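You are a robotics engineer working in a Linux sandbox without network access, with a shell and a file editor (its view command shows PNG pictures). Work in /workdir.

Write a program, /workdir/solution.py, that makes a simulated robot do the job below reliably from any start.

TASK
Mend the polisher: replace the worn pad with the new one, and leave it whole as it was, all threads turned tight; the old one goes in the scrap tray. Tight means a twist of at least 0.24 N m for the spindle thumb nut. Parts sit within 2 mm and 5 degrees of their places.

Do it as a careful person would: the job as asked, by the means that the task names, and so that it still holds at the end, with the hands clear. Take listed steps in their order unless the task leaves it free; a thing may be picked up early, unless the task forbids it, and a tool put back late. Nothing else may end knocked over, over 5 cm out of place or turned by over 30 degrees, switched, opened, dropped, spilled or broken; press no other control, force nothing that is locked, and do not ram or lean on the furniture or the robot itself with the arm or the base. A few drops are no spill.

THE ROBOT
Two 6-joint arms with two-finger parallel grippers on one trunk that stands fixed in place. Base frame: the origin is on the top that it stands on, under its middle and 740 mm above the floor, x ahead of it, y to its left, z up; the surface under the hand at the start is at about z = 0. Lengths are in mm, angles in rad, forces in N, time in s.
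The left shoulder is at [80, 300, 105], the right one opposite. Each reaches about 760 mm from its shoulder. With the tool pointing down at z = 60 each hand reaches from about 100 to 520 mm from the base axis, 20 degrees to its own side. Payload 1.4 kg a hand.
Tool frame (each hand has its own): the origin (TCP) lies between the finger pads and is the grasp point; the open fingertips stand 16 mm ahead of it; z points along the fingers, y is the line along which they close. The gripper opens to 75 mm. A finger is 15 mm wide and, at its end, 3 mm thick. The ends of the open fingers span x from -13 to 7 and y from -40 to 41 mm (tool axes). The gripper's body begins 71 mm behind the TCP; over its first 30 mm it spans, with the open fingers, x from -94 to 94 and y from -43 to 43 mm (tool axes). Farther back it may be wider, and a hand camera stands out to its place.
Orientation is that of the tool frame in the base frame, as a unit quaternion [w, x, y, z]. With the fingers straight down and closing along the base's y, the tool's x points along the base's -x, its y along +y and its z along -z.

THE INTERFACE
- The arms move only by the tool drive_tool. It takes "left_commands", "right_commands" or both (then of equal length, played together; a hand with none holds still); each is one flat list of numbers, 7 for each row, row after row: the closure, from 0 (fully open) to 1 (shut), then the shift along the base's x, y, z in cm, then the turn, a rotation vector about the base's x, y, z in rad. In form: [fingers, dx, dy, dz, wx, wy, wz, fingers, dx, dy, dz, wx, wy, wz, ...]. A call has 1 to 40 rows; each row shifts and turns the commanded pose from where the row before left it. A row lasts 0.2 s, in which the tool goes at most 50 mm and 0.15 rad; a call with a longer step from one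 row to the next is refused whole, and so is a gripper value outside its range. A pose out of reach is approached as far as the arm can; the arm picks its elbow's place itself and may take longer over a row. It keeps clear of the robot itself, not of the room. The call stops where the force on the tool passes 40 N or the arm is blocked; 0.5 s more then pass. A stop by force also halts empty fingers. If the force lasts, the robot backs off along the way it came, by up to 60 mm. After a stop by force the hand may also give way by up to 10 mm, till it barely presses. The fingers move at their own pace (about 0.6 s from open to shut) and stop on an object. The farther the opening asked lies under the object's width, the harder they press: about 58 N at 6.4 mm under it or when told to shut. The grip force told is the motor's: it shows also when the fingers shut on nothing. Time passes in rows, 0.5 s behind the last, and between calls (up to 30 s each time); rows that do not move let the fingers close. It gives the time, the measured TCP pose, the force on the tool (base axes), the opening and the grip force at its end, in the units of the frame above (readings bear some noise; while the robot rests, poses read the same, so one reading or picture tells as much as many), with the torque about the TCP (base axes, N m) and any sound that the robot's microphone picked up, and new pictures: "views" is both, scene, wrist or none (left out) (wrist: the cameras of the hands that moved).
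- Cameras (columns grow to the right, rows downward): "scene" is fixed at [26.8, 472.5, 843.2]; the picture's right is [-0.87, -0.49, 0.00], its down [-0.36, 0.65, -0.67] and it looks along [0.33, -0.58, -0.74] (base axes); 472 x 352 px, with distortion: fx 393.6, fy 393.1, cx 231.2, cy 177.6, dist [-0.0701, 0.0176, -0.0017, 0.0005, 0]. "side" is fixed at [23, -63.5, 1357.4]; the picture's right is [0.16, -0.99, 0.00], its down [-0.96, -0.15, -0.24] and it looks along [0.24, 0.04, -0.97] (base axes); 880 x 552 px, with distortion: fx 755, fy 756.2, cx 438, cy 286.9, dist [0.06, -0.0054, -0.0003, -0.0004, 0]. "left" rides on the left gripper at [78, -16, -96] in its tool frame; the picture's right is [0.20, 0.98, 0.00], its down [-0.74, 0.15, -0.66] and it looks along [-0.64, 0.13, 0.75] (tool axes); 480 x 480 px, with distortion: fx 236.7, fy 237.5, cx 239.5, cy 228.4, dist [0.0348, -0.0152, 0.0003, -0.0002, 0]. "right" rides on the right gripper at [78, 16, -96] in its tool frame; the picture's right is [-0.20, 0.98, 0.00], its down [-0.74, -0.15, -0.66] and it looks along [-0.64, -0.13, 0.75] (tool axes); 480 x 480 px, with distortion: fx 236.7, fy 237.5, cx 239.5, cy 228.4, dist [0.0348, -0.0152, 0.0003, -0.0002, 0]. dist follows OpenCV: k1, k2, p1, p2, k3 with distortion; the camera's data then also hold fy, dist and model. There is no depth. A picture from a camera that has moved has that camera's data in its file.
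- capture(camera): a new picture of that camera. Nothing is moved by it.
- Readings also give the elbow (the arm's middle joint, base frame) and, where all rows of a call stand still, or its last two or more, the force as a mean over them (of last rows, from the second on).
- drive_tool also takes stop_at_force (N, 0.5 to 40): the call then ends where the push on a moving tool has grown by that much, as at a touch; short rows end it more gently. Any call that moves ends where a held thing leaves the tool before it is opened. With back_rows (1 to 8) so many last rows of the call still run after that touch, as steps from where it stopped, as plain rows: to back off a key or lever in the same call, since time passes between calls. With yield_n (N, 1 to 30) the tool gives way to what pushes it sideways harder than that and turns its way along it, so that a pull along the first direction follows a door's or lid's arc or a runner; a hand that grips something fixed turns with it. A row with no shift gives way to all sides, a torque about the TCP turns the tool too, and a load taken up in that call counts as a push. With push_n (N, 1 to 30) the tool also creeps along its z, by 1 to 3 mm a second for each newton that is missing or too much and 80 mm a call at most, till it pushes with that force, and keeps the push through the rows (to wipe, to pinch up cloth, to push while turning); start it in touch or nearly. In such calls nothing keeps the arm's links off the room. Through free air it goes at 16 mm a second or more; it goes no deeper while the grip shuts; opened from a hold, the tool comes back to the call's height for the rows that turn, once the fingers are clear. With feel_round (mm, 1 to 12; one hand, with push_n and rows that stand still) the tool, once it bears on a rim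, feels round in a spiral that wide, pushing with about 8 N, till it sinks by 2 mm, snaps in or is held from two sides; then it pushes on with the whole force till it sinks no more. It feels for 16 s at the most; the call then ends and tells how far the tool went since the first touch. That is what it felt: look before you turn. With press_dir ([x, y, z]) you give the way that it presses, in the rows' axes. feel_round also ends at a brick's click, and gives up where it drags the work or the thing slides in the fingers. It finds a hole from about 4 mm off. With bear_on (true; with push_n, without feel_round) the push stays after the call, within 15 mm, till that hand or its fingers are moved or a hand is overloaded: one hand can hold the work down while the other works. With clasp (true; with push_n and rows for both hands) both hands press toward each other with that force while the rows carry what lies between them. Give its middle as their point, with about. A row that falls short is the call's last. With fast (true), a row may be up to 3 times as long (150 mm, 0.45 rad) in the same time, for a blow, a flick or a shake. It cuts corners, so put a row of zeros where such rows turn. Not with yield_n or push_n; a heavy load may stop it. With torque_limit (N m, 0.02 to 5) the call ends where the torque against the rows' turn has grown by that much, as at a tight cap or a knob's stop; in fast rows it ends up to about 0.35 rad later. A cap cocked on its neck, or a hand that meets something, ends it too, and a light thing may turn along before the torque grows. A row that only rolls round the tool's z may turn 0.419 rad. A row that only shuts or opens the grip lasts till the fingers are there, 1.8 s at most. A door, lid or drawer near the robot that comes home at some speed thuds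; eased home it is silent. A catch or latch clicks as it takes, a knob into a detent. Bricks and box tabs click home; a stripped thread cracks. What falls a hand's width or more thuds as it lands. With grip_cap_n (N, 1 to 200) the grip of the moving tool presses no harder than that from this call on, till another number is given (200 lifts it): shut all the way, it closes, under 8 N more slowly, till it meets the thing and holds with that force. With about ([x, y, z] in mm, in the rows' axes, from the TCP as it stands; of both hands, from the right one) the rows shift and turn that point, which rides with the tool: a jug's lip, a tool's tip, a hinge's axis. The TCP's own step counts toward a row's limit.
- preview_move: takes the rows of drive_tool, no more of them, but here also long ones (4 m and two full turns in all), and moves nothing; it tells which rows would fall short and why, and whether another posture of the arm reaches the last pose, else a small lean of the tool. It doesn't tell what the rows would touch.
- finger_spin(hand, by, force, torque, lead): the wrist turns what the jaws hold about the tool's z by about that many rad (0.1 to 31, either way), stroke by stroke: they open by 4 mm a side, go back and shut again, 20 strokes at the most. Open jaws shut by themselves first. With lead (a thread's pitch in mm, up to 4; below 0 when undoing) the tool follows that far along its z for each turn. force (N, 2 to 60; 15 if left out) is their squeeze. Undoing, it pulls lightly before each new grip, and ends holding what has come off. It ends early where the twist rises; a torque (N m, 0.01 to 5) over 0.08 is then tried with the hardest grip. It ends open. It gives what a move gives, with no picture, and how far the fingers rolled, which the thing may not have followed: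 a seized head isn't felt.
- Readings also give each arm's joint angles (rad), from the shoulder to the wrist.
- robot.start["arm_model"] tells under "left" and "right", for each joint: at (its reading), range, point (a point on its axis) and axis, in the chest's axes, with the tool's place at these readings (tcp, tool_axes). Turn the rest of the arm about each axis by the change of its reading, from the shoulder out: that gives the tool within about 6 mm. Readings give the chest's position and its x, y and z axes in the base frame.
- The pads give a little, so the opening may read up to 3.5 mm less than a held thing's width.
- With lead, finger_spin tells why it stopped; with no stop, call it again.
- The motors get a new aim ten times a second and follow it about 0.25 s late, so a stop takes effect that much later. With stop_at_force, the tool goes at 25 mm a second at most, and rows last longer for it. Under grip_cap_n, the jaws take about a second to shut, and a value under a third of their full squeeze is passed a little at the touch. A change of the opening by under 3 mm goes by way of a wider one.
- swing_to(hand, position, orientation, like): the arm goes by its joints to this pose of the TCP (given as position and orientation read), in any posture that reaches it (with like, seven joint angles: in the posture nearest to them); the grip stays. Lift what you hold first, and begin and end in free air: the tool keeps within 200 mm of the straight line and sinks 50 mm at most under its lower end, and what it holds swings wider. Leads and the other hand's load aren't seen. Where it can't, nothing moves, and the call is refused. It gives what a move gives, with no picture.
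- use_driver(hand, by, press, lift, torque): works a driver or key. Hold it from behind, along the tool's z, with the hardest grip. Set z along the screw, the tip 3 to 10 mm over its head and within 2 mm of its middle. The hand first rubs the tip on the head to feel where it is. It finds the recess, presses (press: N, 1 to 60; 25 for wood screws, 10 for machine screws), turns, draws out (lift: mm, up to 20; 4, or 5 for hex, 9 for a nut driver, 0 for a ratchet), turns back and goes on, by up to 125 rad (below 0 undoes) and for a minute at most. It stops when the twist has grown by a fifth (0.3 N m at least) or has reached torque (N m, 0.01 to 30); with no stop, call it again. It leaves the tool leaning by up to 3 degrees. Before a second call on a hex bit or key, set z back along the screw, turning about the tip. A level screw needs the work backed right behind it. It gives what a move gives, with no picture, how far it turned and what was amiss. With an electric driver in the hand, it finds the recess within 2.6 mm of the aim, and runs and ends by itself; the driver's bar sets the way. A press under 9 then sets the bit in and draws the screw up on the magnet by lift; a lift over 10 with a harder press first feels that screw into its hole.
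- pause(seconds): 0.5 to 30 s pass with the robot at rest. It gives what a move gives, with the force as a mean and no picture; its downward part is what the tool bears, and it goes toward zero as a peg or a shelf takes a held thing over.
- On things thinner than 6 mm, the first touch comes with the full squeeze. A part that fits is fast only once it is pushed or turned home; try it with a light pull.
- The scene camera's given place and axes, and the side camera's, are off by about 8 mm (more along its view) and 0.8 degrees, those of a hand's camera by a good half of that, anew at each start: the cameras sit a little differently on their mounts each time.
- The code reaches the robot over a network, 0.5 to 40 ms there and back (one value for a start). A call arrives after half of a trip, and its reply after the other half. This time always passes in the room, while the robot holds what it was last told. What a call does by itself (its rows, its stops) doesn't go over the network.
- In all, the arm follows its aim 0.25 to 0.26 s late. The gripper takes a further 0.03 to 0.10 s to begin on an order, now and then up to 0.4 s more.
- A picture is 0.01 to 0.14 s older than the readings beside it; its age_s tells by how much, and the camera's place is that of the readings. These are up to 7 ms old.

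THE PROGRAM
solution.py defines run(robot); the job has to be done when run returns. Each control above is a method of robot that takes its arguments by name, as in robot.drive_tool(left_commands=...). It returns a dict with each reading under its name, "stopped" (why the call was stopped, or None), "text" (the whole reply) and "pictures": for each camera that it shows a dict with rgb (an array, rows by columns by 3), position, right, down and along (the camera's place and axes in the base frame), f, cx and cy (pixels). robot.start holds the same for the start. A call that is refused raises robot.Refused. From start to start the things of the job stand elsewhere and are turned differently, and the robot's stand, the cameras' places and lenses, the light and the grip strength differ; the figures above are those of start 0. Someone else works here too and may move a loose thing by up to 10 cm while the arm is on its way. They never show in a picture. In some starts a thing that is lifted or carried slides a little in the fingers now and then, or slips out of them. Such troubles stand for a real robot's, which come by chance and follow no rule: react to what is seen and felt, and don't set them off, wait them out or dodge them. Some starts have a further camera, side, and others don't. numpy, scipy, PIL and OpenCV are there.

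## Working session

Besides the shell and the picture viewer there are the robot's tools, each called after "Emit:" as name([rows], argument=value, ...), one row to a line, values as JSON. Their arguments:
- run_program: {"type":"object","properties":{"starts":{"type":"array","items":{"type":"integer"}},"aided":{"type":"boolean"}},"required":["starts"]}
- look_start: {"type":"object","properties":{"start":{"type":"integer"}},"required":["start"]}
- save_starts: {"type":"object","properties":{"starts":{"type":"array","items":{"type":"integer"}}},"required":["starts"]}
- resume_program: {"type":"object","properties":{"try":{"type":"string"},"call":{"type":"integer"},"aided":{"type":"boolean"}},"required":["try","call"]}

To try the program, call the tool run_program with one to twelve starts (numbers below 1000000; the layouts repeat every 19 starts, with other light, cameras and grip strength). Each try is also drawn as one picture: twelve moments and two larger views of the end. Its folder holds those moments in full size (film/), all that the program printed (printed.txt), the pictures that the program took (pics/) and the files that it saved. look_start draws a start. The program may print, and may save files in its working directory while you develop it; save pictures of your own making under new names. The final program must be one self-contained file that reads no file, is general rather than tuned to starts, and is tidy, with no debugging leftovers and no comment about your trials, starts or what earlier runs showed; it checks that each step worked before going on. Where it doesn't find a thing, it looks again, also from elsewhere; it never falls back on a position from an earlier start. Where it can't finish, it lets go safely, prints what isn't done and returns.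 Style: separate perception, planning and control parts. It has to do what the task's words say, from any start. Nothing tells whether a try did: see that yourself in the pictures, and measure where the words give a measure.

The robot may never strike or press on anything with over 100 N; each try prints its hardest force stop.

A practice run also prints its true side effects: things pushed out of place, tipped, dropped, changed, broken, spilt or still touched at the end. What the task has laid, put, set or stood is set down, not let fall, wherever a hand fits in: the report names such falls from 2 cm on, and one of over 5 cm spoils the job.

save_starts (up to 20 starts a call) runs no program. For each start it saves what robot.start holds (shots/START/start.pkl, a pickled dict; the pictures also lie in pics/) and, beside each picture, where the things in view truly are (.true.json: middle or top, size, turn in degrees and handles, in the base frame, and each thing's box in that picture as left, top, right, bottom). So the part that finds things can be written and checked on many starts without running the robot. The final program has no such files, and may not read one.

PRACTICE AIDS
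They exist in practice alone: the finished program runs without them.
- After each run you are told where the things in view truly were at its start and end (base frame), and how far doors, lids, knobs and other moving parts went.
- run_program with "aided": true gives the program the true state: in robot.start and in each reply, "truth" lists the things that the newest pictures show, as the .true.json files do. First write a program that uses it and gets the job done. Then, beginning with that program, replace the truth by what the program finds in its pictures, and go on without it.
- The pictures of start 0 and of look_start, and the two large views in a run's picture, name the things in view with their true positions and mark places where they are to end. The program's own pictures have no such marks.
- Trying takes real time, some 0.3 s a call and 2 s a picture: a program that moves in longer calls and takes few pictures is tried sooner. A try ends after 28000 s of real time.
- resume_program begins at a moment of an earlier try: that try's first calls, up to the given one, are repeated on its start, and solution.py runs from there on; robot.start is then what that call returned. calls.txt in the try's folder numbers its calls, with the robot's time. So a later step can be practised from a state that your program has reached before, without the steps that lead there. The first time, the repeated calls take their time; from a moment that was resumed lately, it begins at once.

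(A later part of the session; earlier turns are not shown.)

```bash
cd /workdir; cat src/g_job.py
```

```text
# =============================================================================
# The job
# =============================================================================

class Bench:
    """Where the things are, kept in step with the planner's room."""

    def __init__(self, planner):
        self.tracker, self.room = planner.tracker, planner.room
        self.stack = {part: part.seat for part in OLD_STACK}
        self.lying, self.last_seen = {}, {}
        self.tray = self.board = None
        self.nut_threaded, self.nut_tight = True, False

    def on_axis(self, height):
        return at_height(self.tracker.polisher()[:3, 3], height)

    def foot(self, part):
        return self.on_axis(self.stack[part]) if part in self.stack else self.lying.get(part)

    def stacked(self):
        return tuple(sorted(self.stack, key=self.stack.get))

    def scrapped(self):
        return WORN_PAD in self.lying and self.in_tray(self.lying[WORN_PAD], WORN_PAD.radius - 6)

    def forget(self, part):
        if self.foot(part) is not None:
            self.last_seen[part] = self.foot(part)
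        self.stack.pop(part, None)
        self.lying.pop(part, None)
        self.room.solids.pop(part.name, None)

    def note_stacked(self, part, height):
        self.forget(part)
        self.stack[part] = height

    def note_lying(self, part, foot):
        self.forget(part)
        self.lying[part] = foot
        self.room.put(part.name, foot, radius=part.radius, top=foot[2] + part.height)

    def note_polisher(self):
        middle = self.on_axis(0)
        self.room.put(HOUSING.name, middle, self.tracker.state[2], np.subtract(HOUSING.half, 8), 8, HOUSING.top + 1)
        self.room.put("stack", middle, radius=28, top=SPINDLE_TIP)
        self.room.note_depth(HOUSING.name, middle[0] + HOUSING.half[0] + 1)

    def note_tray(self, place):
        self.tray = upright(place * FLAT, place[2])
        self.room.put(TRAY.name, place, place[2], np.subtract(TRAY.half, 3), top=TRAY.top, hollow=True)
        self.room.put("tray floor", place, place[2], TRAY.half, top=-20)
        self.room.note_depth(TRAY.name, place[0] + TRAY.half[0] + 8.5)

    def note_neighbour(self, place):
        self.room.put(NEIGHBOUR.name, place, 0, NEIGHBOUR.half, 8, NEIGHBOUR.top + 5)

    def note_board(self, middle):
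        self.board = middle * FLAT
        self.room.put("board", middle, radius=70, top=BOARD_TOP)

    def in_tray(self, points, margin=0.0):
        return (np.abs(carry(inverse(self.tray), points)[..., :2]) < np.subtract(TRAY.half, 4 + margin)).all(-1)

    def feet_around(self, part, middle, reach):
        """Points at which a loose part could stand, on whatever lies under them."""
        feet = middle * FLAT + grid(around(reach, 2.5), around(reach, 2.5), [0])
        feet = feet[(length(feet - middle * FLAT) <= reach) & (feet[:, 0] > 20) & (feet[:, 0] < self.room.shelf + 30)
                    & (length(feet - self.on_axis(0)) > COLLAR_RADIUS)]
        for other, foot in self.lying.items():
            if other is not part:
                feet = feet[length(feet - foot * FLAT) > other.radius + part.radius - 6]
        if self.board is not None:
            feet[length(feet - self.board) < 56, 2] = BOARD_TOP
        if self.tray is not None:
            feet[self.in_tray(feet), 2] = TRAY_FLOOR
        feet[(np.abs(carry(inverse(self.tracker.polisher()), feet)[:, :2]) < HOUSING.half).all(1), 2] = HOUSING.top
        return feet


class Scout:
    """Moves the cameras about and keeps the bench up to date."""

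    def __init__(self, robot, hands, bench):
        self.robot, self.hands, self.bench = robot, hands, bench
        self.planner, self.tracker = hands.planner, bench.tracker
        self.overviews = []

    def look(self, needs_polisher=False):
        """A picture from the working hand; the housing in it refines the hand's pose."""
        arm = self.hands.working
        picture = arm.picture()
        covers = [part_points(part, height) for part, height in self.bench.stack.items()]
        covers.append(np.vstack([circle(8) * 18 + UP * NEW_PAD.seat, circle(8) * 5 + UP * SPINDLE_TIP]))
        if arm.load:
            covers.append(carry(inverse(self.tracker.polisher()) @ arm.pose @ arm.hold, part_points(arm.load) * 1.1))
        if self.tracker.observe(picture, arm.side, covers):
            self.bench.note_polisher()
        elif needs_polisher:
            raise Astray("the polisher isn't seen where it was")
        return picture

    def fixed_views(self):
        cameras = [name for name in ("side", "scene") if name in self.robot.start["pictures"]]
        return [Picture(self.robot.capture(camera=name)["pictures"][name]) for name in cameras]

    def hand_views(self, spot=None):
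        """Pictures from above, one viewpoint after another: of the given spot, then of the whole bench."""
        arms = [self.hands.working] if self.hands.working.load else self.hands.arms.values()
        for arm in sorted(arms, key=lambda arm: 0 if spot is None else length(spot - arm.chain.base)):
            mirror = np.sign(arm.chain.base[1])
            views = [(spot, turn) for turn in (0, 0.7, -0.7) if spot is not None]
            views += [(np.array([x, y * mirror, 0.0]), 0) for x, y in ((300, 230), (330, 80), (190, 120), (220, -30))]
            for middle, turn in views:
                view = self.planner.viewpoint(arm.side, middle, turn)
                if view is not None:
                    self.hands.use(arm.side).rise()
                    arm.swing(view)
                    yield self.look()

    def survey(self):
        """Find the polisher, the tray and the new pad, and learn how each hand truly stands."""
        for side, arm in self.hands.arms.items():
            first, first_width = Picture(self.robot.start["pictures"][side]), arm.width
            arm.move(raised(arm.pose, max(CARRY_HEIGHT - arm.lowest, 10)))
            arm.swing(self.planner.rest(side))
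            arm.open()
            second = Picture(self.robot.capture(camera=side)["pictures"][side])
            self.tracker.mounts[side] = fit_mount([first, second], [first_width, arm.width], self.tracker.mounts[side])
        fixed = self.fixed_views()
        self.locate_polisher(fixed, SIDES[::-1])
        for picture in fixed:
            align_camera(picture, self.tracker.state[:3])
        self.overviews = fixed + self.overviews
        self.bench.note_tray(self.find_block(TRAY, self.overviews))
        neighbour = best_block(NEIGHBOUR, self.overviews)
        if neighbour is not None:
            self.bench.note_neighbour(neighbour)
        self.find(NEW_PAD, self.overviews)
        self.bench.note_board(self.bench.foot(NEW_PAD))
        self.bench.note_lying(NEW_PAD, at_height(self.bench.board, BOARD_TOP))

    def locate_polisher(self, pictures, sides):
        """Find the polisher roughly, then let each of the given hands see it from two viewpoints."""
        self.tracker.guess_polisher(self.find_block(HOUSING, pictures))
        self.bench.note_polisher()
        for side in sides:
            arm, seen = self.hands.use(side), []
            for turn in np.array([0, 0.5, -0.5, 0.25, -0.25]) * np.sign(arm.chain.base[1]):
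                view = self.planner.viewpoint(side, self.bench.on_axis(0), turn) if len(seen) < 2 else None
                if view is not None:
                    arm.rise()
                    arm.swing(view)
                    with suppress(Astray):
                        seen.append(self.look(needs_polisher=True))
            if not seen:
                raise Unfinished(f"the {side} hand's camera doesn't find the polisher")
            self.overviews += seen

    def find_block(self, block, pictures, near=None):
        """A box's place, from the given pictures or else from new ones."""
        for batch in itertools.chain([pictures], ([picture] for picture in self.hand_views(near))):
            place = best_block(block, batch)
            if place is not None:
                return place
        raise Unfinished(f"the {block.name} is nowhere to be seen")

    def sight(self, part, picture, middle, reach):
        """Merit and foot of the likeliest place of a loose part around a point."""
        return find_part(picture, part, self.bench.feet_around(part, middle, reach), 5, 4 if part is NEW_PAD else 1.5)

    def spot(self, part, middle, reach):
        """Whether a new picture shows a loose part around a point; notes its place."""
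        merit, foot = self.sight(part, self.look(), middle, reach)
        if merit > part.merit:
            self.bench.note_lying(part, foot)
        return merit > part.merit

    def on_spindle(self, part, picture):
        """Whether the part is seen on the spindle, above what is there already; notes its height."""
        low = max([NEW_PAD.seat] + [other.seat + other.height for other in self.bench.stack if other is not part])
        feet = np.array([self.bench.on_axis(height) for height in np.arange(low - 1.5, SPINDLE_TIP - 3, 1.5)]).reshape(-1, 3)
        merit, foot = find_part(picture, part, feet, 0.7, 2)
        if merit < 0.25 or length(foot - self.bench.on_axis(foot[2])) > 3:
            return False
        self.bench.note_stacked(part, foot[2])
        return True

    def find(self, part, pictures=()):
        """Look for a part all over the bench, from one place after another till the sighting is sure."""
        self.bench.forget(part)
        last, best = self.bench.last_seen.get(part), (0.0, None)
        for picture in itertools.chain(pictures, self.hand_views(last)):
            if last is not None and self.on_spindle(part, picture):
                return
            best = max(best, self.sight(part, picture, BENCH_MIDDLE, 480), key=lambda sighting: sighting[0])
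            if best[0] > part.merit + 0.2:
                break
        if best[0] < part.merit:
            raise Unfinished(f"the {part.name} is nowhere to be seen")
        self.bench.note_lying(part, best[1])

    def check_tray(self, picture):
        """Note the tray's place anew; whether the given picture showed it, so that the hand could stay where it is."""
        place = best_block(TRAY, [picture])
        self.bench.note_tray(self.find_block(TRAY, [], self.bench.tray[:3, 3]) if place is None else place)
        return place is not None

    def check_load(self, picture):
        """See how the held part sits in the fingers now, and mask it in the picture."""
        arm = self.hands.working
        prior = spread(2, 1.5, 1.2, 0.02, 0.02, 0.001)
        fits = []
        for slid in ((0, 0, 0), (5, 0, 0), (-5, 0, 0), (0, 0, -4), (10, 0, 0), (-10, 0, 0)):
            if not fits or max(share for _, share in fits) < 0.65:
                fits.append(fit_part(picture, arm.load, arm.pose @ arm.hold @ pose(slid), prior, (9, 6, 4, 3, 2, 2)))
        frame, share = max(fits, key=lambda fit: fit[1])
        if share > 0.45:
            arm.hold = inverse(arm.pose) @ frame
        picture.open = picture.without([carry(inverse(picture.camera) @ arm.pose @ arm.hold, part_points(arm.load))])


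class Carrier:
    """Picks parts up and sets them down on the table, in the tray or on the spindle."""

    def __init__(self, scout):
        self.scout, self.hands, self.bench, self.planner = scout, scout.hands, scout.bench, scout.planner

    def goals(self, part):
        """Where the part belongs now, and places on the table for the time being."""
        bench = self.bench
        below = tuple(other for other in bench.stacked() if other is not part)
        goals = []
        if part is WORN_PAD:
            goals = [at_height(bench.tray[:3, 3], TRAY_FLOOR) - (nearer, 0, 0) for nearer in (0, 10, 18)]
        elif part not in bench.stack and bench.scrapped() and (*below, part) == NEW_STACK[:len(below) + 1]:
            goals = [bench.on_axis(part.seat)]
        return goals, self.planner.free_spots(part, self.scout.overviews, (goals or [bench.on_axis(0)])[0])

    def pick(self, part):
        """Take a part up, unless it turns out to lie elsewhere."""
        bench, planned, lying = self.bench, self.bench.foot(part), part in self.bench.lying
        goals, spots = self.goals(part)
        plan = self.planner.pick(part, planned, goals, np.inf if lying else CRAMPED) or self.planner.pick(part, planned, spots)
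        if plan is None:
            raise Unfinished(f"no hand can get at the {part.name}")
        arm = self.hands.use(plan.side)
        arm.rise()
        arm.open(opening_for(part))
        self.hands.hover(plan.hold, planned, plan.yaw)
        if not lying:
            self.scout.look(needs_polisher=True)
        elif not self.approach(arm, part, plan):
            return
        foot = bench.foot(part)
        arm.settle(tool_for(plan.hold, foot, plan.yaw), tolerance=1.2)
        if part.height < 20 and foot[2] < 20 and arm.touch_down(foot[2]):
            bench.note_lying(part, at_height(foot, arm.lowest))
        self.grasp(arm, part, plan)

    def approach(self, arm, part, plan):
        """Come down over a loose part, looking on the way; whether it still lies where it was thought to be."""
        planned = self.bench.foot(part)

        def moved():
            return length((self.bench.foot(part) - planned) * FLAT) > 15

        seen = self.scout.spot(part, planned, 125)
        if seen and not moved():
            arm.settle(raised(tool_for(plan.hold, self.bench.foot(part), plan.yaw), part.height + 6), tries=1)
            if not self.scout.spot(part, planned, 60):
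                arm.rise()
                seen = self.scout.spot(part, planned, 125)
        if not seen:
            self.bench.forget(part)
        return seen and not moved()

    def grasp(self, arm, part, plan):
        foot = self.bench.foot(part)
        if not arm.shut_on(part, tries=1 if part in self.bench.lying else 3):
            if part in self.bench.lying:
                self.bench.forget(part)
            raise Mishap(f"the fingers didn't close on the {part.name}")
        seen = inverse(arm.pose) @ upright(foot, plan.yaw)
        if not arm.pull():
            self.bench.nut_threaded |= part is NUT and part in self.bench.stack
            arm.open(opening_for(part))
            raise Mishap(f"the {part.name} doesn't come up")
        arm.load, arm.hold = part, nudge(plan.hold, step_between(plan.hold, seen) * [1, 0, 1, 0, 1, 0])
        self.bench.forget(part)

    def deliver(self, for_good=True):
        """Bring the held part to where it belongs if this hand can, else to the table."""
        arm = self.hands.working
        part = arm.load
        goals, spots = self.goals(part)
        for places in (goals if for_good else [], spots):
            cost, foot, yaw = self.planner.best_goal(arm.side, arm.hold, part, places)
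            if cost < np.inf:
                self.hands.hover(arm.hold, foot, yaw)
                self.bench.last_seen[part] = foot
                if foot[2] > HOUSING.top:
                    return self.put_on_spindle(arm, part, yaw)
                return self.set_down(arm, part, foot, yaw)
        raise Unfinished(f"there is no place within reach for the {part.name}")

    def set_down(self, arm, part, foot, yaw):
        into_tray, picture = self.bench.in_tray(foot), self.scout.look()
        self.scout.check_load(picture)
        if into_tray and not (self.scout.check_tray(picture) and self.bench.in_tray(foot, part.radius + 2)):
            return
        arm.settle(tool_for(arm.hold, foot + UP * 8, yaw), tolerance=2.5, tries=2)
        arm.touch_down(foot[2])
        foot = at_height(arm.foot, foot[2])
        if abs(arm.lowest - foot[2]) > 9:
            raise Mishap(f"the {part.name} doesn't come to rest on a flat place")
        arm.open(2 * part.radius + 10)
        arm.rise()
        if into_tray:
            self.scout.check_tray(self.scout.look())
        self.scout.spot(part, foot, 25)

    def put_on_spindle(self, arm, part, yaw):
        bench = self.bench
        for aside in ((0, 0), (1.8, 0), (-1.8, 0), (0, 1.5), (0, -1.5), (3.4, 0), (-3.4, 0)):
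            for attempt in range(4):
                self.scout.check_load(self.scout.look(needs_polisher=True))
                target = tool_for(arm.hold, carry(upright(bench.on_axis(SPINDLE_TIP + 4), yaw), (*aside, 0)), yaw)
                if attempt and arm.miss(target) < 0.8:
                    break
                arm.settle(target)
            arm.press_down(arm.lowest - SPINDLE_TIP + 8)
            if arm.lowest < SPINDLE_TIP - 3:
                break
            arm.move(target)
        else:
            raise Mishap(f"the {part.name} doesn't go over the spindle")
        seat = THREAD_TOP if part is NUT else part.seat
        arm.touch_down(seat)
        if arm.lowest > seat + 3 and arm.press_down(6) and arm.lowest > seat + 4:
            raise Mishap(f"the {part.name} sticks on the spindle")
        arm.open(opening_for(part))
        arm.rise()
        self.scout.on_spindle(part, self.scout.look())


class Turner:
    """Works the nut along its thread, stroke by stroke."""

    RUNNING_GRIP, HARD_GRIP = 24, 55
    SEATED, ENOUGH, TIGHT = 0.2, 0.45, 0.56  # N m as read; the readings may be 0.2 off
    MOST_TURN = 75.0  # twice the thread's length

    def __init__(self, scout):
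        self.scout, self.hands, self.bench, self.planner = scout, scout.hands, scout.bench, scout.planner
        self.stroke = None

    def tool(self, yaw):
        return tool_for(self.stroke.hold, self.bench.foot(NUT), yaw)

    def reach(self, direction):
        """Bring a hand over the nut; returns it and the yaws of a stroke in the given direction."""
        self.stroke = self.planner.stroke()
        if self.stroke is None:
            raise Unfinished("no hand can turn the nut")
        arm, yaws = self.hands.use(self.stroke.side), self.stroke.yaws[::direction]
        arm.rise()
        arm.open(opening_for(NUT))
        self.hands.hover(self.stroke.hold, self.bench.foot(NUT), yaws[0])
        self.scout.look(needs_polisher=True)
        return arm, yaws

    def grip(self, arm, yaw, force):
        arm.settle(self.tool(yaw), tolerance=1.5, tries=2)
        if not arm.shut_on(NUT, force, tries=3):
            raise Mishap("the fingers didn't close on the nut")

    def wind(self, arm, yaws, push=0.0, **options):
        """Turn the gripped nut through the yaws, following it up or down its thread."""
        rise = THREAD_PITCH * (yaws[-1] - yaws[0]) / (2 * np.pi)
        self.bench.stack[NUT] = np.clip(self.bench.stack[NUT] + rise, NUT.seat, THREAD_TOP)
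        arm.turn(self.planner.joints(arm.side, [raised(self.tool(yaw), -push) for yaw in yaws[1:]]), 0.28, **options)

    def wind_back(self, arm, yaws):
        """Let go and return to the first of the yaws."""
        now = np.argmin([length(step_between(arm.pose, self.tool(yaw))[3:]) for yaw in yaws])
        arm.open(opening_for(NUT))
        arm.turn(self.planner.joints(arm.side, [raised(self.tool(yaw), 2) for yaw in yaws[now::-1]]), 0.36)

    def unscrew(self):
        """Turn the nut till a light pull lifts it; it is then in the fingers."""
        bench = self.bench
        arm, yaws = self.reach(1)
        bench.nut_tight, stiff = False, True
        for _ in range(int(self.MOST_TURN / np.ptp(yaws))):
            self.grip(arm, yaws[0], self.HARD_GRIP if stiff else self.RUNNING_GRIP)
            self.wind(arm, yaws)
            stiff = arm.twist < -self.SEATED
            hold = inverse(arm.pose) @ upright(bench.on_axis(THREAD_TOP), yaws[-1])
            if bench.stack[NUT] > THREAD_TOP - 0.5 and arm.pull():
                arm.load, arm.hold, bench.nut_threaded = NUT, hold, False
                return bench.forget(NUT)
            self.wind_back(arm, yaws)
        raise Mishap("the nut doesn't come off its thread")

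    def screw_on(self):
        """Run the nut down till it meets the flange, and tighten it. A nut that binds above its seat is taken off again."""
        bench = self.bench
        arm, yaws = self.reach(-1)
        bench.nut_threaded, wanted = True, self.TIGHT
        for _ in range(int(self.MOST_TURN / np.ptp(yaws))):
            self.grip(arm, yaws[0], self.RUNNING_GRIP)
            self.wind(arm, yaws, push=2.5, torque_limit=self.SEATED)
            seated = arm.reading["stopped"] or bench.stack[NUT] == NUT.seat and arm.twist > self.SEATED
            self.wind_back(arm, yaws)
            if seated:
                twist = self.tighten(arm, yaws)
                if twist > wanted:
                    break
                wanted = max(wanted - 0.05 * (twist > self.ENOUGH), self.ENOUGH)
                self.wind_back(arm, yaws)
        else:
            raise Mishap("the nut doesn't get tight")
        arm.open(opening_for(NUT))
        arm.rise()
        bench.nut_tight = True
        if self.scout.on_spindle(NUT, self.scout.look()) and bench.stack[NUT] > NUT.seat + 3:
            self.unscrew()

    def tighten(self, arm, yaws):
        """Turn on in small steps with a hard grip; returns the greatest twist that two readings in a row showed."""
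        self.grip(arm, yaws[0], self.HARD_GRIP)
        twists = [0.0]
        for yaw in np.arange(yaws[0], yaws[-1], -0.05)[1:25]:
            if twists[-1] > self.TIGHT:
                arm.drive([np.zeros(6)])
            else:
                arm.move(self.tool(yaw), bearing_on=True)
            twists.append(arm.twist)
            if min(twists[-2:]) > self.TIGHT or len(twists) > 10 and twists[-1] < self.SEATED:
                break
        return np.minimum(twists[:-1], twists[1:]).max()


class Job:
    """Does whatever the state of the bench calls for next, so that a mishap only costs a step."""

    def __init__(self, robot):
        planner = Planner(Tracker(robot.start))
        self.hands, self.bench = Hands(robot, planner), Bench(planner)
        self.scout = Scout(robot, self.hands, self.bench)
        self.carrier, self.turner = Carrier(self.scout), Turner(self.scout)

    def next_step(self):
        bench, stack = self.bench, self.bench.stacked()
        missing = [part for part in (WORN_PAD, *NEW_STACK) if bench.foot(part) is None]
        if self.hands.working.load:
            return self.carrier.deliver
        if missing:
            return partial(self.scout.find, missing[0])
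        if stack != NEW_STACK[:len(stack)]:
            return self.turner.unscrew if bench.nut_threaded else partial(self.carrier.pick, stack[-1])
        if not bench.scrapped():
            return partial(self.carrier.pick, WORN_PAD)
        if stack != NEW_STACK:
            return partial(self.carrier.pick, NEW_STACK[len(stack)])
        return None if bench.nut_tight else self.turner.screw_on

    def recover(self, mishap):
        arm = self.hands.working
        if not arm.load:
            arm.open(max(arm.width + 10, opening_for(NUT)))
        arm.rise()
        if isinstance(mishap, Slip):
            self.bench.last_seen[mishap.part] = mishap.place * FLAT
        if isinstance(mishap, Astray):
            self.hands.withdraw()
            self.scout.locate_polisher(self.scout.fixed_views(), [arm.side])

    def mend(self):
        self.scout.survey()
        mishap = None
        for _ in range(48):
            try:
                if mishap:
                    self.recover(mishap)
                mishap, step = None, self.next_step()
                if step is None:
                    return
                step()
            except Mishap as error:
                print(f"Trying again: {error}.")
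                mishap = error
        raise Unfinished("too many steps went wrong")

    def clear_hands(self):
        with suppress(Mishap, Unfinished):
            if self.hands.working.load:
                self.carrier.deliver(for_good=False)
        with suppress(Mishap):
            self.hands.working.open(max(self.hands.working.width, opening_for(NUT)))
            self.hands.withdraw()

    def undone(self):
        bench = self.bench
        checks = {"the worn pad isn't in the scrap tray": bench.scrapped(),
                  **{f"the {part.name} isn't on the spindle": part in bench.stack for part in NEW_STACK},
                  "the nut hasn't been tightened": bench.nut_tight}
        return [words for words, done in checks.items() if not done]


def run(robot):
    job = Job(robot)
    try:
        job.mend()
    except (Mishap, Unfinished) as error:
        print(f"Giving up: {error}.")
    job.clear_hands()
    print(f"Not done: {'; '.join(job.undone())}." if job.undone() else "The polisher is mended.")
```

```bash
cd /workdir; cat src/a_geometry.py src/b_models.py src/d_tracker.py
```

```text
"""Replace the worn pad of a spindle polisher.

Perception fits outline models to the pictures, planning picks hands and hand
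postures, control moves the arms, and the job strings the checked steps together.
Lengths are in mm, angles in rad; a pose is a 4 x 4 matrix.
"""
import itertools
from collections import namedtuple
from contextlib import suppress
from functools import cached_property, partial

import cv2
import numpy as np
from scipy.ndimage import gaussian_filter1d
from scipy.spatial.transform import Rotation

# =============================================================================
# Geometry
# =============================================================================

UP = np.array([0.0, 0.0, 1.0])
FLAT = np.array([1.0, 1.0, 0.0])


def rotation(vector):
    return cv2.Rodrigues(np.array(vector, float))[0]


def rotation_vector(matrix):
    return Rotation.from_matrix(matrix).as_rotvec()


def pose(position=(0, 0, 0), axes=np.eye(3)):
    result = np.eye(4)
    result[:3, :3], result[:3, 3] = axes, position
    return result


def upright(position, yaw=0.0):
    return pose(position, rotation(UP * yaw))


def inverse(frame):
    return pose(-frame[:3, 3] @ frame[:3, :3], frame[:3, :3].T)


def raised(frame, height):
    return pose(frame[:3, 3] + UP * height, frame[:3, :3])


def carry(frame, points):
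    return np.asarray(points, float) @ frame[:3, :3].T + frame[:3, 3]


def nudge(frame, step):
    """Shift a pose by step[:3] and turn it about its own origin by step[3:]."""
    return pose(frame[:3, 3] + step[:3], rotation(step[3:]) @ frame[:3, :3])


def step_between(first, second):
    return np.r_[second[:3, 3] - first[:3, 3], rotation_vector(second[:3, :3] @ first[:3, :3].T)]


def length(vectors):
    return np.linalg.norm(vectors, axis=-1)


def unit(vectors):
    return vectors / np.maximum(length(vectors), 1e-9)[..., None]


def bearing(vector):
    return np.arctan2(vector[1], vector[0])


def spread(*sigmas):
    return np.diag(np.square(np.array(sigmas, float)))


def circle(count):
    angle = np.arange(count) * 2 * np.pi / count
    return np.c_[np.cos(angle), np.sin(angle), np.zeros(count)]


def grid(*axes):
    return np.stack(np.meshgrid(*axes, indexing="ij"), -1).reshape(-1, len(axes))


def around(reach, pitch):
    """Evenly spaced offsets from -reach to reach, zero among them."""
    return np.arange(-(reach // pitch), reach // pitch + 1) * pitch


class Chain:
    """Kinematics of one arm, for single sets of joint angles or whole batches."""

    def __init__(self, start, side):
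        model = {key: np.array(value, float) for key, value in start["arm_model"][side].items()}
        chest = pose(start["chest position"], np.transpose(start["chest axes"]))
        self.live = length(model["axis"]) > 0.5
        self.home, self.limits = model["at"][self.live], model["range"][self.live]
        self.points = carry(chest, model["point"][self.live])
        self.axes = unit(model["axis"][self.live] @ chest[:3, :3].T)
        self.tool = chest @ pose(model["tcp"], Rotation.from_matrix(model["tool_axes"].T).as_matrix())
        self.base = self.points[0] * FLAT

    def forward(self, angles):
        """The tool's pose and its Jacobian."""
        frame = np.broadcast_to(np.eye(4), angles.shape[:-1] + (4, 4))
        origins, axes = [], []
        for point, axis, angle in zip(self.points, self.axes, np.moveaxis(angles - self.home, -1, 0)):
            origins.append(frame[..., :3, :3] @ point + frame[..., :3, 3])
            axes.append(frame[..., :3, :3] @ axis)
            twist = np.zeros((4, 4))
            twist[:3, :3] = np.cross(np.eye(3), axis)
            twist[:3, 3] = -twist[:3, :3] @ point
            frame = frame @ (np.eye(4) + np.multiply.outer(np.sin(angle), twist)
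                             + np.multiply.outer(1 - np.cos(angle), twist @ twist))
        frame = frame @ self.tool
        origins, axes = np.stack(origins, -2), np.stack(axes, -2)
        return frame, np.concatenate([np.cross(axes, frame[..., None, :3, 3] - origins), axes], -1).swapaxes(-1, -2)

    def backward(self, frames):
        """Joint angles for a batch of poses, whatever the limits; NaN where the arm is too short."""
        angles = np.tile(self.home, (len(frames), 1))
        angles[:, 0] += self.axes[0, 2] * (bearing((frames[:, :3, 3] - self.base).T) - bearing(self.points[3] - self.base))
        roll = self.forward(angles)[0][:, :3, :3].swapaxes(1, 2) @ frames[:, :3, :3]
        angles[:, 5] += self.axes[5] @ self.tool[:3, 2] * bearing(roll[:, :2, 0].T)
        weights = np.array([1, 1, 1, 200, 200, 200.0])
        for _ in range(25):
            reached, jacobian = self.forward(angles)
            error = np.c_[frames[:, :3, 3] - reached[:, :3, 3],
                          rotation_vector(frames[:, :3, :3] @ reached[:, :3, :3].swapaxes(1, 2))] * weights
            if length(error).max() < 0.01:
                break
            jacobian = jacobian * weights[:, None]
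            transposed = jacobian.swapaxes(1, 2)
            change = (transposed @ np.linalg.solve(jacobian @ transposed + 25 * np.eye(6), error[..., None]))[..., 0]
            angles = angles + change / np.maximum(1, np.abs(change).max(1, keepdims=True) / 0.4)
        return np.where(length(error)[:, None] < 0.5, angles, np.nan)


# =============================================================================
# Shapes and colours of the things
# =============================================================================

GREEN, WARM, DARK, ANY = range(4)  # what changes across an edge
Paint = namedtuple("Paint", "hue hue_range saturation value")
Block = namedtuple("Block", "name half top paint")


class Part(namedtuple("Part", "name profile seat grip cue paint merit")):
    """A round part: (radius, height) corners from its foot up, the height of its foot on the spindle,
    how far above its foot the fingertips end when they hold it, its looks and the least merit of a sighting."""

    @property
    def radius(self):
        return max(radius for radius, _ in self.profile)

    @property
    def height(self):
        return self.profile[-1][1]


TABLE_PAINT = Paint(0, 180, (0, 0.22), (55, 400))
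HOUSING = Block("polisher", (65, 65), 51.5, Paint(122, 28, (0.2, 1), (25, 400)))
TRAY = Block("scrap tray", (57.5, 57.5), 30, Paint(0, 16, (0.45, 1), (25, 400)))
NEIGHBOUR = Block("neighbouring appliance", (45, 45), 100, Paint(186, 20, (0.35, 1), (20, 400)))

PAD_PROFILE = ((22.7, 0), (26.1, 3.4), (26.1, 22.4), (23.5, 25))
NEW_PAD = Part("new pad", PAD_PROFILE, 68, 7, WARM, Paint(49, 12, (0.62, 1), (90, 400)), 0.35)
WORN_PAD = Part("worn pad", PAD_PROFILE, 68, 7, ANY, Paint(38, 18, (0.28, 0.85), (15, 150)), 0.3)
FLANGE = Part("clamp flange", ((17.9, 0), (17.9, 9)), 93, 1.8, ANY, Paint(0, 180, (0, 0.3), (30, 400)), 0.22)
NUT = Part("thumb nut", ((15.25, 0), (15.25, 14)), 102, 3.5, DARK, Paint(0, 180, (0, 1), (0, 95)), 0.42)
OLD_STACK, NEW_STACK = (WORN_PAD, FLANGE, NUT), (NEW_PAD, FLANGE, NUT)

HOUSING_ROUND, COLLAR_RADIUS = 8.2, 34.0
SPINDLE_TIP, THREAD_TOP, THREAD_PITCH = 116.0, 109.0, 1.25
BORE_RADIUS, BOARD_TOP, TRAY_FLOOR = 5.0, 8.0, 4.0

FULL_OPENING = 75.0
FINGERTIP = np.array([1.0, 0.0, 18.2])
FINGER_END = np.array([(-7.7, 0, 18.2), (5.3, 0, 18.2)])  # they touch a little beyond their outline
FINGER = np.array([(-41.4, 1.2, -25), (-7.7, 0, 16), (5.3, 0, 16), (5.3, 2.8, 16), (5.5, 7.5, -11), (5.6, 20.3, -42)])


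class Tracker:
    """Kalman filter for the polisher's place and for how far the joints truly are from their readings.

    The state holds x, y and yaw of the polisher, then for each arm six lasting and six passing joint offsets.
    """

    LASTING = np.radians([1.2, 1.2, 1.2, 3.0, 3.0, 3.0])
    PASSING = np.radians([0.15, 0.12, 0.12, 0.2, 0.2, 0.2])
    SLOTS = {"left": np.arange(3, 15), "right": np.arange(15, 27)}

    def __init__(self, start):
        self.chains = {side: Chain(start, side) for side in self.SLOTS}
        self.state = np.zeros(27)
        self.covariance = spread(0, 0, 0, *np.tile(np.r_[self.LASTING, self.PASSING], 2))
        self.angles, self.read, self.mounts = {}, {}, {}
        self.note(start)
        for side in self.SLOTS:
            self.mounts[side] = inverse(self.read[side]) @ Picture(start["pictures"][side]).camera

    def note(self, reading):
        """Take in new readings; what was known of the passing offsets fades as an arm moves."""
        for side, slots in self.SLOTS.items():
            angles = np.array(reading[f"{side}_joint angles"])[self.chains[side].live]
            travel = length(angles - self.angles.get(side, angles))
            kept, fade = np.exp(-travel / 0.4), np.ones(27)
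            fade[slots[6:]] = kept
            self.state *= fade
            self.covariance *= np.outer(fade, fade)
            self.covariance[slots, slots] += self.PASSING[np.arange(12) % 6] ** 2 * np.repeat([0.3 * travel, 1 - kept ** 2], 6)
            turn = Rotation.from_quat(np.roll(reading[f"{side}_orientation"], -1))
            self.angles[side], self.read[side] = angles, pose(reading[f"{side}_position"], turn.as_matrix())

    def guess_polisher(self, place):
        self.state[:3] = place
        self.covariance[:3], self.covariance[:, :3] = 0, 0
        self.covariance[:3, :3] = spread(40, 40, 0.2)

    def offsets(self, side, change=0):
        """True less read joint angles."""
        return (self.state + change)[self.SLOTS[side]].reshape(2, 6).sum(0)

    def polisher(self, change=0):
        place = (self.state + change)[:3]
        return upright(place * FLAT, place[2])

    def tool(self, side, change=0):
        """The true pose of a tool."""
        angles = self.angles[side]
        read, true = self.chains[side].forward(np.array([angles, angles + self.offsets(side, change)]))[0]
        return true @ inverse(read) @ self.read[side]

    def observe(self, picture, side, covers):
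        """Refine the state by a hand camera's picture of the housing; covers are in the polisher's frame."""
        tool, jacobian = self.chains[side].forward(self.angles[side] + self.offsets(side))
        slope = np.zeros((6, 27))
        slope[:, self.SLOTS[side]] = np.tile(jacobian, 2)
        slope[0, 0] = slope[1, 1] = -1
        slope[:, 2] = -np.r_[np.cross(UP, tool[:3, 3] - self.polisher()[:3, 3]), UP]
        prior = slope @ self.covariance @ slope.T + spread(0.15, 0.15, 0.15, 0.001, 0.001, 0.001)
        gain = self.covariance @ slope.T @ np.linalg.inv(prior)

        def place(step):
            return inverse(self.tool(side, gain @ step) @ self.mounts[side]) @ self.polisher(gain @ step)

        def outline(frame):
            return picture.visible(housing_outline(eye_of(frame)), frame, [carry(frame, cover) for cover in covers])

        def starts():
            if np.trace(prior[:3, :3]) < 10 ** 2:
                yield np.zeros(6), (9, 6, 4, 3, 2, 2)
            for _, seen in sorted(find_blocks(picture, HOUSING), key=lambda found: length((found[1] - self.state[:3])[:2])):
                apart = seen - self.state[:3]
                apart[2] = (apart[2] + np.pi / 4) % (np.pi / 2) - np.pi / 4
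                yield slope[:, :3] @ apart, (14, 12, 9, 6, 4, 3, 2, 2)

        for start, reaches in starts():
            fit = fit_outline(picture, outline, place, prior, start, reaches)
            if fit.share > 0.75 and fit.step @ np.linalg.solve(prior, fit.step) < 150:
                posterior = np.linalg.inv(np.linalg.inv(prior) + fit.information / 2)
                self.state = self.state + gain @ fit.step
                self.covariance = self.covariance - gain @ (prior - posterior) @ gain.T
                picture.camera = self.tool(side) @ self.mounts[side]
                return True
        return False
```

```bash
cd /workdir; cat src/c_perception.py
```

```text
# =============================================================================
# Perception
# =============================================================================

Edges = namedtuple("Edges", "points tangents outwards cue sign")
Fit = namedtuple("Fit", "step information share")


class Picture:
    """A white-balanced picture with its lens, its camera's pose and a mask of what the gripper leaves open."""

    def __init__(self, data):
        rgb = data["rgb"].astype(np.float32)
        sample = rgb[::4, ::4].reshape(-1, 3)
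        top = sample.max(1)
        grey = sample[(top > np.median(top)) & (top < 250) & (sample.min(1) > 0.7 * top)]
        self.rgb = rgb * (160 / np.median(grey, 0)) if len(grey) > 100 else rgb
        self.focal = np.array([data["f"], data.get("fy", data["f"])])
        self.centre = np.array([data["cx"], data["cy"]])
        self.lens = np.array(data.get("dist", np.zeros(5)), float)
        axes = np.array([data["right"], data["down"], data["along"]]).T
        self.camera = pose(data["position"], Rotation.from_matrix(axes).as_matrix())
        self.open = np.pad(np.ones(np.subtract(rgb.shape[:2], 8), np.uint8), 4)

    @cached_property
    def smooth(self):
        return cv2.GaussianBlur(self.rgb, (0, 0), 0.8)

    @cached_property
    def cues(self):
        red, green, blue = cv2.split(self.rgb)
        return np.stack([green - (red + blue) / 2, red - blue, -self.rgb.max(2)], -1)

    @cached_property
    def grain(self):
        """The direction of edges as a doubled angle, fading where there is no edge."""
        smooth = cv2.GaussianBlur(np.log(self.rgb + 20), (0, 0), 1.5)
        down, right = np.gradient(smooth, axis=(0, 1))
        return ((right + 1j * down) ** 2).sum(2) / ((right ** 2 + down ** 2).sum(2) + 6e-4)

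    def painted(self, paint):
        hue, saturation, value = cv2.split(cv2.cvtColor(self.smooth, cv2.COLOR_RGB2HSV))
        return ((np.abs((hue - paint.hue + 180) % 360 - 180) <= paint.hue_range)
                & (saturation >= paint.saturation[0]) & (saturation <= paint.saturation[1])
                & (value >= paint.value[0]) & (value <= paint.value[1]))

    def project(self, points):
        """Pixels of points given in the camera's frame."""
        depth = np.maximum(points[..., 2], 0.3 * length(points))
        x, y = points[..., 0] / depth, points[..., 1] / depth
        k1, k2, p1, p2, k3 = self.lens
        r2 = x * x + y * y
        capped = np.minimum(r2, 2.5)
        gain = 1 + capped * (k1 + capped * (k2 + capped * k3))
        return np.stack([x * gain + 2 * p1 * x * y + p2 * (r2 + 2 * x * x),
                         y * gain + p1 * (r2 + 2 * y * y) + 2 * p2 * x * y], -1) * self.focal + self.centre

    def pixels(self, points):
        """Pixels of points given in the base frame."""
        return self.project(carry(inverse(self.camera), points))

    def read(self, layer, pixels):
        at = np.clip(np.rint(pixels), 0, np.array(layer.shape[1::-1]) - 1).astype(int)
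        return layer[at[..., 1], at[..., 0]]

    def without(self, covers):
        """The open mask less the given convex point sets (in the camera's frame)."""
        hidden = np.zeros_like(self.open)
        for cover in covers:
            cv2.fillConvexPoly(hidden, cv2.convexHull(np.rint(self.project(cover)).astype(np.int32)), 1)
        return self.open * (1 - cv2.dilate(hidden, np.ones((5, 5), np.uint8)))

    def visible(self, edges, frame, covers=()):
        return select(edges, self.read(self.without(covers), self.project(carry(frame, edges.points))) > 0)

    def trace(self, edges, frame):
        """Pixels of model edges and their outward normals in the picture."""
        points = carry(frame, edges.points)
        pixels = self.project(points)
        along = unit(self.project(points + 0.1 * edges.tangents @ frame[:3, :3].T) - pixels)
        normals = along[:, ::-1] * [1, -1]
        out = self.project(points + 0.1 * edges.outwards @ frame[:3, :3].T) - pixels
        return pixels, normals * np.where((normals * out).sum(1) < 0, -1, 1)[:, None]

    def search(self, edges, pixels, normals, reach):
        """How far along each normal the real edge lies, and how plain it is."""
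        steps = np.arange(-reach - 2, reach + 2.01, 0.5)
        across = np.array([-1.2, 0, 1.2])[:, None, None, None] * (normals[:, ::-1] * [1, -1])[:, None]
        where = (pixels[:, None] + steps[:, None] * normals[:, None] + across).astype(np.float32)
        colours = cv2.remap(self.rgb, where.reshape(-1, len(steps), 2), None, cv2.INTER_LINEAR,
                            borderMode=cv2.BORDER_REPLICATE).reshape(3, len(pixels), len(steps), 3).mean(0)
        colours = np.concatenate([colours, colours.max(2, keepdims=True)], 2)
        red, green, blue, top = np.moveaxis(-2 * gaussian_filter1d(colours, 1.5, axis=1, order=1), 2, 0)
        slopes = np.stack([green - (red + blue) / 2, red - blue, -top, np.sqrt((red ** 2 + green ** 2 + blue ** 2) / 3)])
        rows = np.arange(len(pixels))
        slope = slopes[edges.cue, rows] * edges.sign[:, None]
        peaks = (slope[:, 1:-1] >= slope[:, :-2]) & (slope[:, 1:-1] > slope[:, 2:]) & (np.abs(steps[1:-1]) <= reach)
        merit = peaks * slope[:, 1:-1] * np.exp(-0.5 * (steps[1:-1] / reach) ** 2)
        best = merit.argmax(1) + 1
        a, b, c = (slope[rows, best + k] for k in (-1, 0, 1))
        offsets = steps[best] + 0.25 * (a - c) / np.minimum(a - 2 * b + c, -1e-6)
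        found = merit.max(1) > 2.5
        return np.where(found, offsets, 0), found * np.minimum(b / 8, 1)


# ---- Outline models; `frame` is always the thing's pose in the camera's frame ----

def edges_of(points, tangents, outwards, cue, sign=1):
    ones = np.ones((len(points), 1))
    return Edges(points, tangents * ones, outwards * ones, np.full(len(points), cue), np.full(len(points), sign))


def join(groups):
    return Edges(*(np.concatenate(field) for field in zip(*groups)))


def select(edges, keep):
    return Edges(*(field[keep] for field in edges))


def eye_of(frame):
    return inverse(frame)[:3, 3]


def ring_edges(radius, z, cue, sign=1, count=48):
    out = circle(count)
    return edges_of(out * radius + UP * z, np.cross(UP, out), out, cue, sign)


def part_outline(part, eye, foot=0.0):
    """Silhouette of a round part whose foot is at the given height."""
    line = np.array([(0, 0), *part.profile, (0, part.height)], float) + [0, foot]
    faces = unit(np.diff(line, axis=0))[:, ::-1] * [1, -1]
    groups = []
    for k, (radius, z) in enumerate(line[1:-1]):
        ring = ring_edges(radius, z, part.cue)
        lower, upper = (ring.outwards * face[0] + UP * face[1] for face in faces[k:k + 2])
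        sight = eye - ring.points
        groups.append(select(ring._replace(outwards=lower + upper), (sight * lower).sum(1) * (sight * upper).sum(1) < 0))
    for low, high, face in zip(line[1:-2], line[2:-1], faces[1:-1]):
        cosine = (low @ face - eye[2] * face[1]) / (face[0] * length(eye[:2]) + 1e-9)
        if abs(cosine) < 1:
            share = np.linspace(0, 1, int(length(high - low) / 3) + 2)[1:-1, None]
            for side in (-1, 1):
                out = rotation(UP * (bearing(eye) + side * np.arccos(cosine)))[:, 0]
                a, b = out * low[0] + UP * low[1], out * high[0] + UP * high[1]
                groups.append(edges_of(a + share * (b - a), unit(b - a), out * face[0] + UP * face[1], part.cue))
    return join(groups)


def part_points(part, foot=0.0):
    return np.vstack([circle(24) * radius + UP * (z + foot) for radius, z in part.profile])


def housing_outline(eye):
    """The far edges of the housing's top and the near rim of its collar."""
    groups = []
    inner = HOUSING.half[0] - HOUSING_ROUND
    for out in circle(4):
        if eye @ out < HOUSING.half[0] - 3:
            along = np.cross(UP, out)
            axis = out * inner + UP * (HOUSING.top - HOUSING_ROUND)
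            sight = eye - axis - along * (eye @ along)
            sine = HOUSING_ROUND / length(sight)
            normal = unit(sight) * sine + np.cross(along, unit(sight)) * np.sqrt(1 - sine ** 2)
            points = axis + normal * HOUSING_ROUND + np.outer(np.linspace(-inner, inner, 24), along)
            groups.append(edges_of(points, along, normal, GREEN))
    collar = ring_edges(COLLAR_RADIUS, HOUSING.top, GREEN, -1, 64)
    return join(groups + [select(collar, collar.outwards @ unit(eye * FLAT) > -0.2)])


def finger_outline(width):
    groups = []
    for side in (-1, 1):
        corners = (FINGER + [0, width / 2, 0]) * [1, side, 1]
        outs = np.array([(-1, 0, 1), (0, -side, 0.5), (1, 0, 1), (0, side, 0), (0, side, 0)])
        for a, b, out, count in zip(corners, corners[1:], outs, (12, 8, 5, 12, 6)):
            groups.append(edges_of(a + np.outer(np.linspace(0.2, 0.8, count), b - a), unit(b - a), out, DARK))
    return join(groups)


def gripper_covers(width):
    """Convex pieces of the gripper that its own camera sees, in the tool's frame."""
    tip = np.vstack([FINGER[:5], (5.5, 0, -11)])
    root = np.vstack([FINGER[[0, 4, 5]], (-75, 0, -58), (5.6, 0, -58), (5.6, 30, -58)])
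    fingers = [(piece + [0, width / 2, 0]) * [1, side, 1] for side in (-1, 1) for piece in (tip, root)]
    return fingers + [grid([-100, 6], [-68, 68], [-58, -110])]


# ---- Fitting and finding ----

def fit_outline(picture, outline, place, prior, start, reaches):
    """Find the step with which outline(place(step)) lies on the picture's edges; prior is its covariance."""
    step, stiffness = np.array(start, float), np.linalg.inv(prior)
    probes = np.diag([1e-2] * 3 + [1e-4] * 3)
    for reach in reaches:
        frame = place(step)
        edges = outline(frame)
        if len(edges.points) < 12:
            return Fit(np.zeros(6), np.zeros((6, 6)), 0.0)
        pixels, normals = picture.trace(edges, frame)
        offsets, strength = picture.search(edges, pixels, normals, reach)
        slopes = np.stack([((picture.project(carry(place(step + probe), edges.points)) - pixels) * normals).sum(1)
                           / probe.sum() for probe in probes], 1)
        change, scale = np.zeros(6), max(0.4, reach / 6)
        for k in range(8):
            misses = offsets - slopes @ change
            weights = strength / (1 + (misses / (scale * max(1, 4 - k))) ** 2) / (2 * scale) ** 2
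            information = slopes.T @ (slopes * weights[:, None])
            change = np.linalg.solve(information + stiffness, slopes.T @ (weights * offsets) - stiffness @ step)
        step = step + change
    return Fit(step, information, np.mean((np.abs(misses) < 0.9) & (strength > 0)))


def shift_scores(picture, edges, frame, shifts):
    """How well the edges match the picture when shifted by each of the given numbers of pixels."""
    pixels, normals = picture.trace(edges, frame)
    inside, outside = (picture.read(picture.cues, pixels + side * 2.5 * normals + shifts[:, None]) for side in (-1, 1))
    contrast = (inside - outside)[:, np.arange(len(pixels)), edges.cue] * edges.sign
    return np.clip(contrast / 25, -1, 1).mean(1)


def fit_mount(pictures, widths, stated):
    """The camera's true pose in the tool's frame, from the outline of the fingers in its pictures."""
    outlines = [finger_outline(width) for width in widths]
    shifts = grid(around(27, 1.5), around(27, 1.5))
    depths = around(15, 3)
    scores = [sum(shift_scores(picture, edges, inverse(stated @ pose(UP * depth)), shifts)
                  for picture, edges in zip(pictures, outlines)) for depth in depths]
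    row, column = np.unravel_index(np.argmax(scores), np.shape(scores))
    aside = -shifts[column] * carry(inverse(stated), FINGERTIP)[2] / pictures[0].focal
    start = np.r_[stated[:3, :3] @ np.r_[aside, depths[row]], 0, 0, 0]
    prior = spread(5, 5, 5, 0.008, 0.008, 0.008)
    fits = [fit_outline(picture, lambda frame, edges=edges: edges, lambda step: inverse(nudge(stated, step)),
                        prior, start, (5, 3, 2, 2)) for picture, edges in zip(pictures, outlines)]
    steps = [fit.step for fit in fits if fit.share >= max(other.share for other in fits) - 0.08]
    return nudge(stated, np.mean(steps, 0))


def block_scores(picture, paint, block, places):
    """How well a box's silhouette bounds the painted pixels, for rows of x, y, yaw."""
    turns = places[:, 2:] + np.arange(4) * np.pi / 2
    out = np.stack([np.cos(turns), np.sin(turns), 0 * turns], -1)
    half = np.tile(block.half, 2)
    middles = (places * FLAT)[:, None] + out * half[:, None]
    far = ((picture.camera[:3, 3] - middles) * out).sum(-1) < 0
    along = np.cross(UP, out) * np.roll(half, 1)[:, None]
    points = (middles + UP * block.top * far[..., None]) + np.multiply.outer(np.linspace(-0.8, 0.8, 7), along)
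    score = 0
    for gap in (3, 9):
        inner, outer = picture.pixels(points - gap * out), picture.pixels(points + gap * out)
        seen = picture.read(picture.open, inner) * picture.read(picture.open, outer)
        score = score + ((picture.read(paint, inner) * 1.0 - picture.read(paint, outer)) * seen).mean((0, 2)) / 2
    return score


def find_blocks(picture, block):
    """Candidates (score, [x, y, yaw]) for a box that stands on the table."""
    paint = picture.painted(block.paint)
    xs, ys = np.arange(30, 620, 4.0), np.arange(-520, 460, 4.0)
    cells = grid(xs, ys, [block.top / 2])
    pixels = picture.pixels(cells)
    plan = (picture.read(paint, pixels) * picture.read(picture.open, pixels)).reshape(len(xs), len(ys))
    count, labels = cv2.connectedComponents(cv2.morphologyEx(plan, cv2.MORPH_OPEN, np.ones((3, 3), np.uint8)))
    found = []
    for label in range(1, count):
        blob = cells[labels.ravel() == label]
        if len(blob) * 16 > 0.8 * np.prod(block.half):
            place = blob.mean(0) * FLAT
            for reach, pitch, turn, notch in ((48, 6, 1.5, 0.2), (6, 2, 0.16, 0.04)):
                places = place + grid(around(reach, pitch), around(reach, pitch), around(turn, notch))
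                scores = block_scores(picture, paint, block, places)
                place = places[scores.argmax()]
            found.append((scores.max(), place))
    return found


def best_block(block, pictures):
    """A box's place in the picture that shows it best, or None; drawings of it on the shelf lie farther off."""
    found = [min([box for box in find_blocks(picture, block) if box[0] > 0.25], key=lambda box: box[1][0], default=(0, None))
             for picture in pictures]
    return max(found, key=lambda box: box[0], default=(0, None))[1]


def align_camera(picture, polisher):
    """Shift a fixed camera so that it sees the polisher at the given place."""
    gaps = [(polisher - place) * FLAT for _, place in find_blocks(picture, HOUSING)]
    picture.camera[:3, 3] += min([gap for gap in gaps if length(gap) < 60], key=length, default=0)


def ring_pixels(picture, feet, radius, z, count=10):
    return picture.pixels(feet[:, None] + circle(count) * radius + UP * z)


def part_scores(picture, part, feet):
    """How much the picture looks like the part standing with its foot at each of the given points."""
    low, high = (ring_pixels(picture, feet, radius, z, 20) for radius, z in part.profile[len(part.profile) // 2 - 1:][:2])
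    on_top = ((picture.camera[:3, 3] - feet) @ circle(20).T < part.radius)[..., None] | (part is FLANGE)
    tangent = unit(np.where(on_top, *(np.roll(rim, 1, 1) - np.roll(rim, -1, 1) for rim in (high, low)))) @ [1, 1j]
    pixels, face = np.where(on_top, high, low), ring_pixels(picture, feet, 0.6 * part.radius, part.height)
    edge = -(picture.read(picture.grain, pixels) * np.conj(tangent) ** 2).real * picture.read(picture.open, pixels)
    scores = edge.mean(1)
    if part in (FLANGE, NUT) and feet[:, 2].max() < NEW_PAD.seat:
        scores = grey_part_scores(picture, part, feet, scores)
    return scores * picture.read(picture.painted(part.paint), face).mean(1)


def grey_part_scores(picture, part, feet, outline_scores):
    """The nut is far darker than what it lies on; the flange is bluer, and has a dark bore and a faint outline."""
    bore, face, beside = (picture.read(picture.smooth, ring_pixels(picture, feet, radius, z)) + 10 for radius, z
                          in ((2, part.height), (0.6 * part.radius, part.height), (part.radius + 12, 0)))
    shade = np.median(face.max(2), 1) / np.percentile(beside.max(2), 60, axis=1)
    if part is NUT:
        return outline_scores * np.interp(shade, (0.55, 0.7), (1, 0))
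    blue = np.median(face[..., 2] / face[..., 0], 1) / np.median(beside[..., 2] / beside[..., 0], 1)
    return ((0.4 + 0.6 * outline_scores) * np.interp(shade, (0.45, 0.6), (0, 1)) * np.interp(blue, (1, 1.035), (0.55, 1))
            * np.interp(face.max(2).min(1) / bore.max(2).mean(1), (1, 1.35), (0, 1)))


def fit_part(picture, part, frame, prior, reaches):
    """Fit a round part near the pose `frame` (in the base frame); the step is in the part's own axes.

    A flange that lies on something shows only its face plainly.
    """
    def outline(seen):
        groups = [part_outline(part, eye_of(seen)), ring_edges(BORE_RADIUS, part.height, ANY, count=10)]
        if part is FLANGE and frame[2, 3] < SPINDLE_TIP - 10:
            groups = [ring_edges(part.radius, part.height, ANY), ring_edges(BORE_RADIUS, part.height, DARK, count=24)]
        elif part is FLANGE:
            rim = ring_edges(part.radius - 0.5, part.height, ANY)
            groups.append(select(rim, rim.outwards @ unit(eye_of(seen) * FLAT) > 0.5))
        return picture.visible(join(groups), seen)

    seen = inverse(picture.camera) @ frame
    fit = fit_outline(picture, outline, lambda step: seen @ nudge(np.eye(4), step), prior, np.zeros(6), reaches)
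    return frame @ nudge(np.eye(4), fit.step), fit.share


def find_part(picture, part, feet, aside, upward):
    """Merit and foot of the part if it stands within about `aside` and `upward` of one of the given points."""
    feet = feet[picture.read(picture.open, picture.pixels(feet + UP * part.height)) > 0]
    scores = part_scores(picture, part, feet) if len(feet) else np.zeros(1)
    best = (0.0, None)
    for _ in range(3):
        if scores.max() < 0.35:
            break
        foot, score = feet[scores.argmax()], scores.max()
        frame, share = fit_part(picture, part, pose(foot), spread(aside, aside, upward, 0.015, 0.015, 0.001), (4, 3, 2, 2))
        best = max(best, (score * share, frame[:3, 3]), key=lambda found: found[0])
        scores[length(feet - foot) < part.radius] = 0
    return best


def looks_bare(picture, spots, radius):
    """Whether the table is seen, with nothing on it, all around each spot."""
    offsets = grid(around(radius, 5), around(radius, 5), [0])
    pixels = picture.pixels(spots[:, None] + offsets[length(offsets) <= radius])
    plain = picture.painted(TABLE_PAINT) & (np.abs(picture.grain) < 0.75) & (picture.open > 0)
    return picture.read(plain, pixels).mean(1) > 0.98
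```

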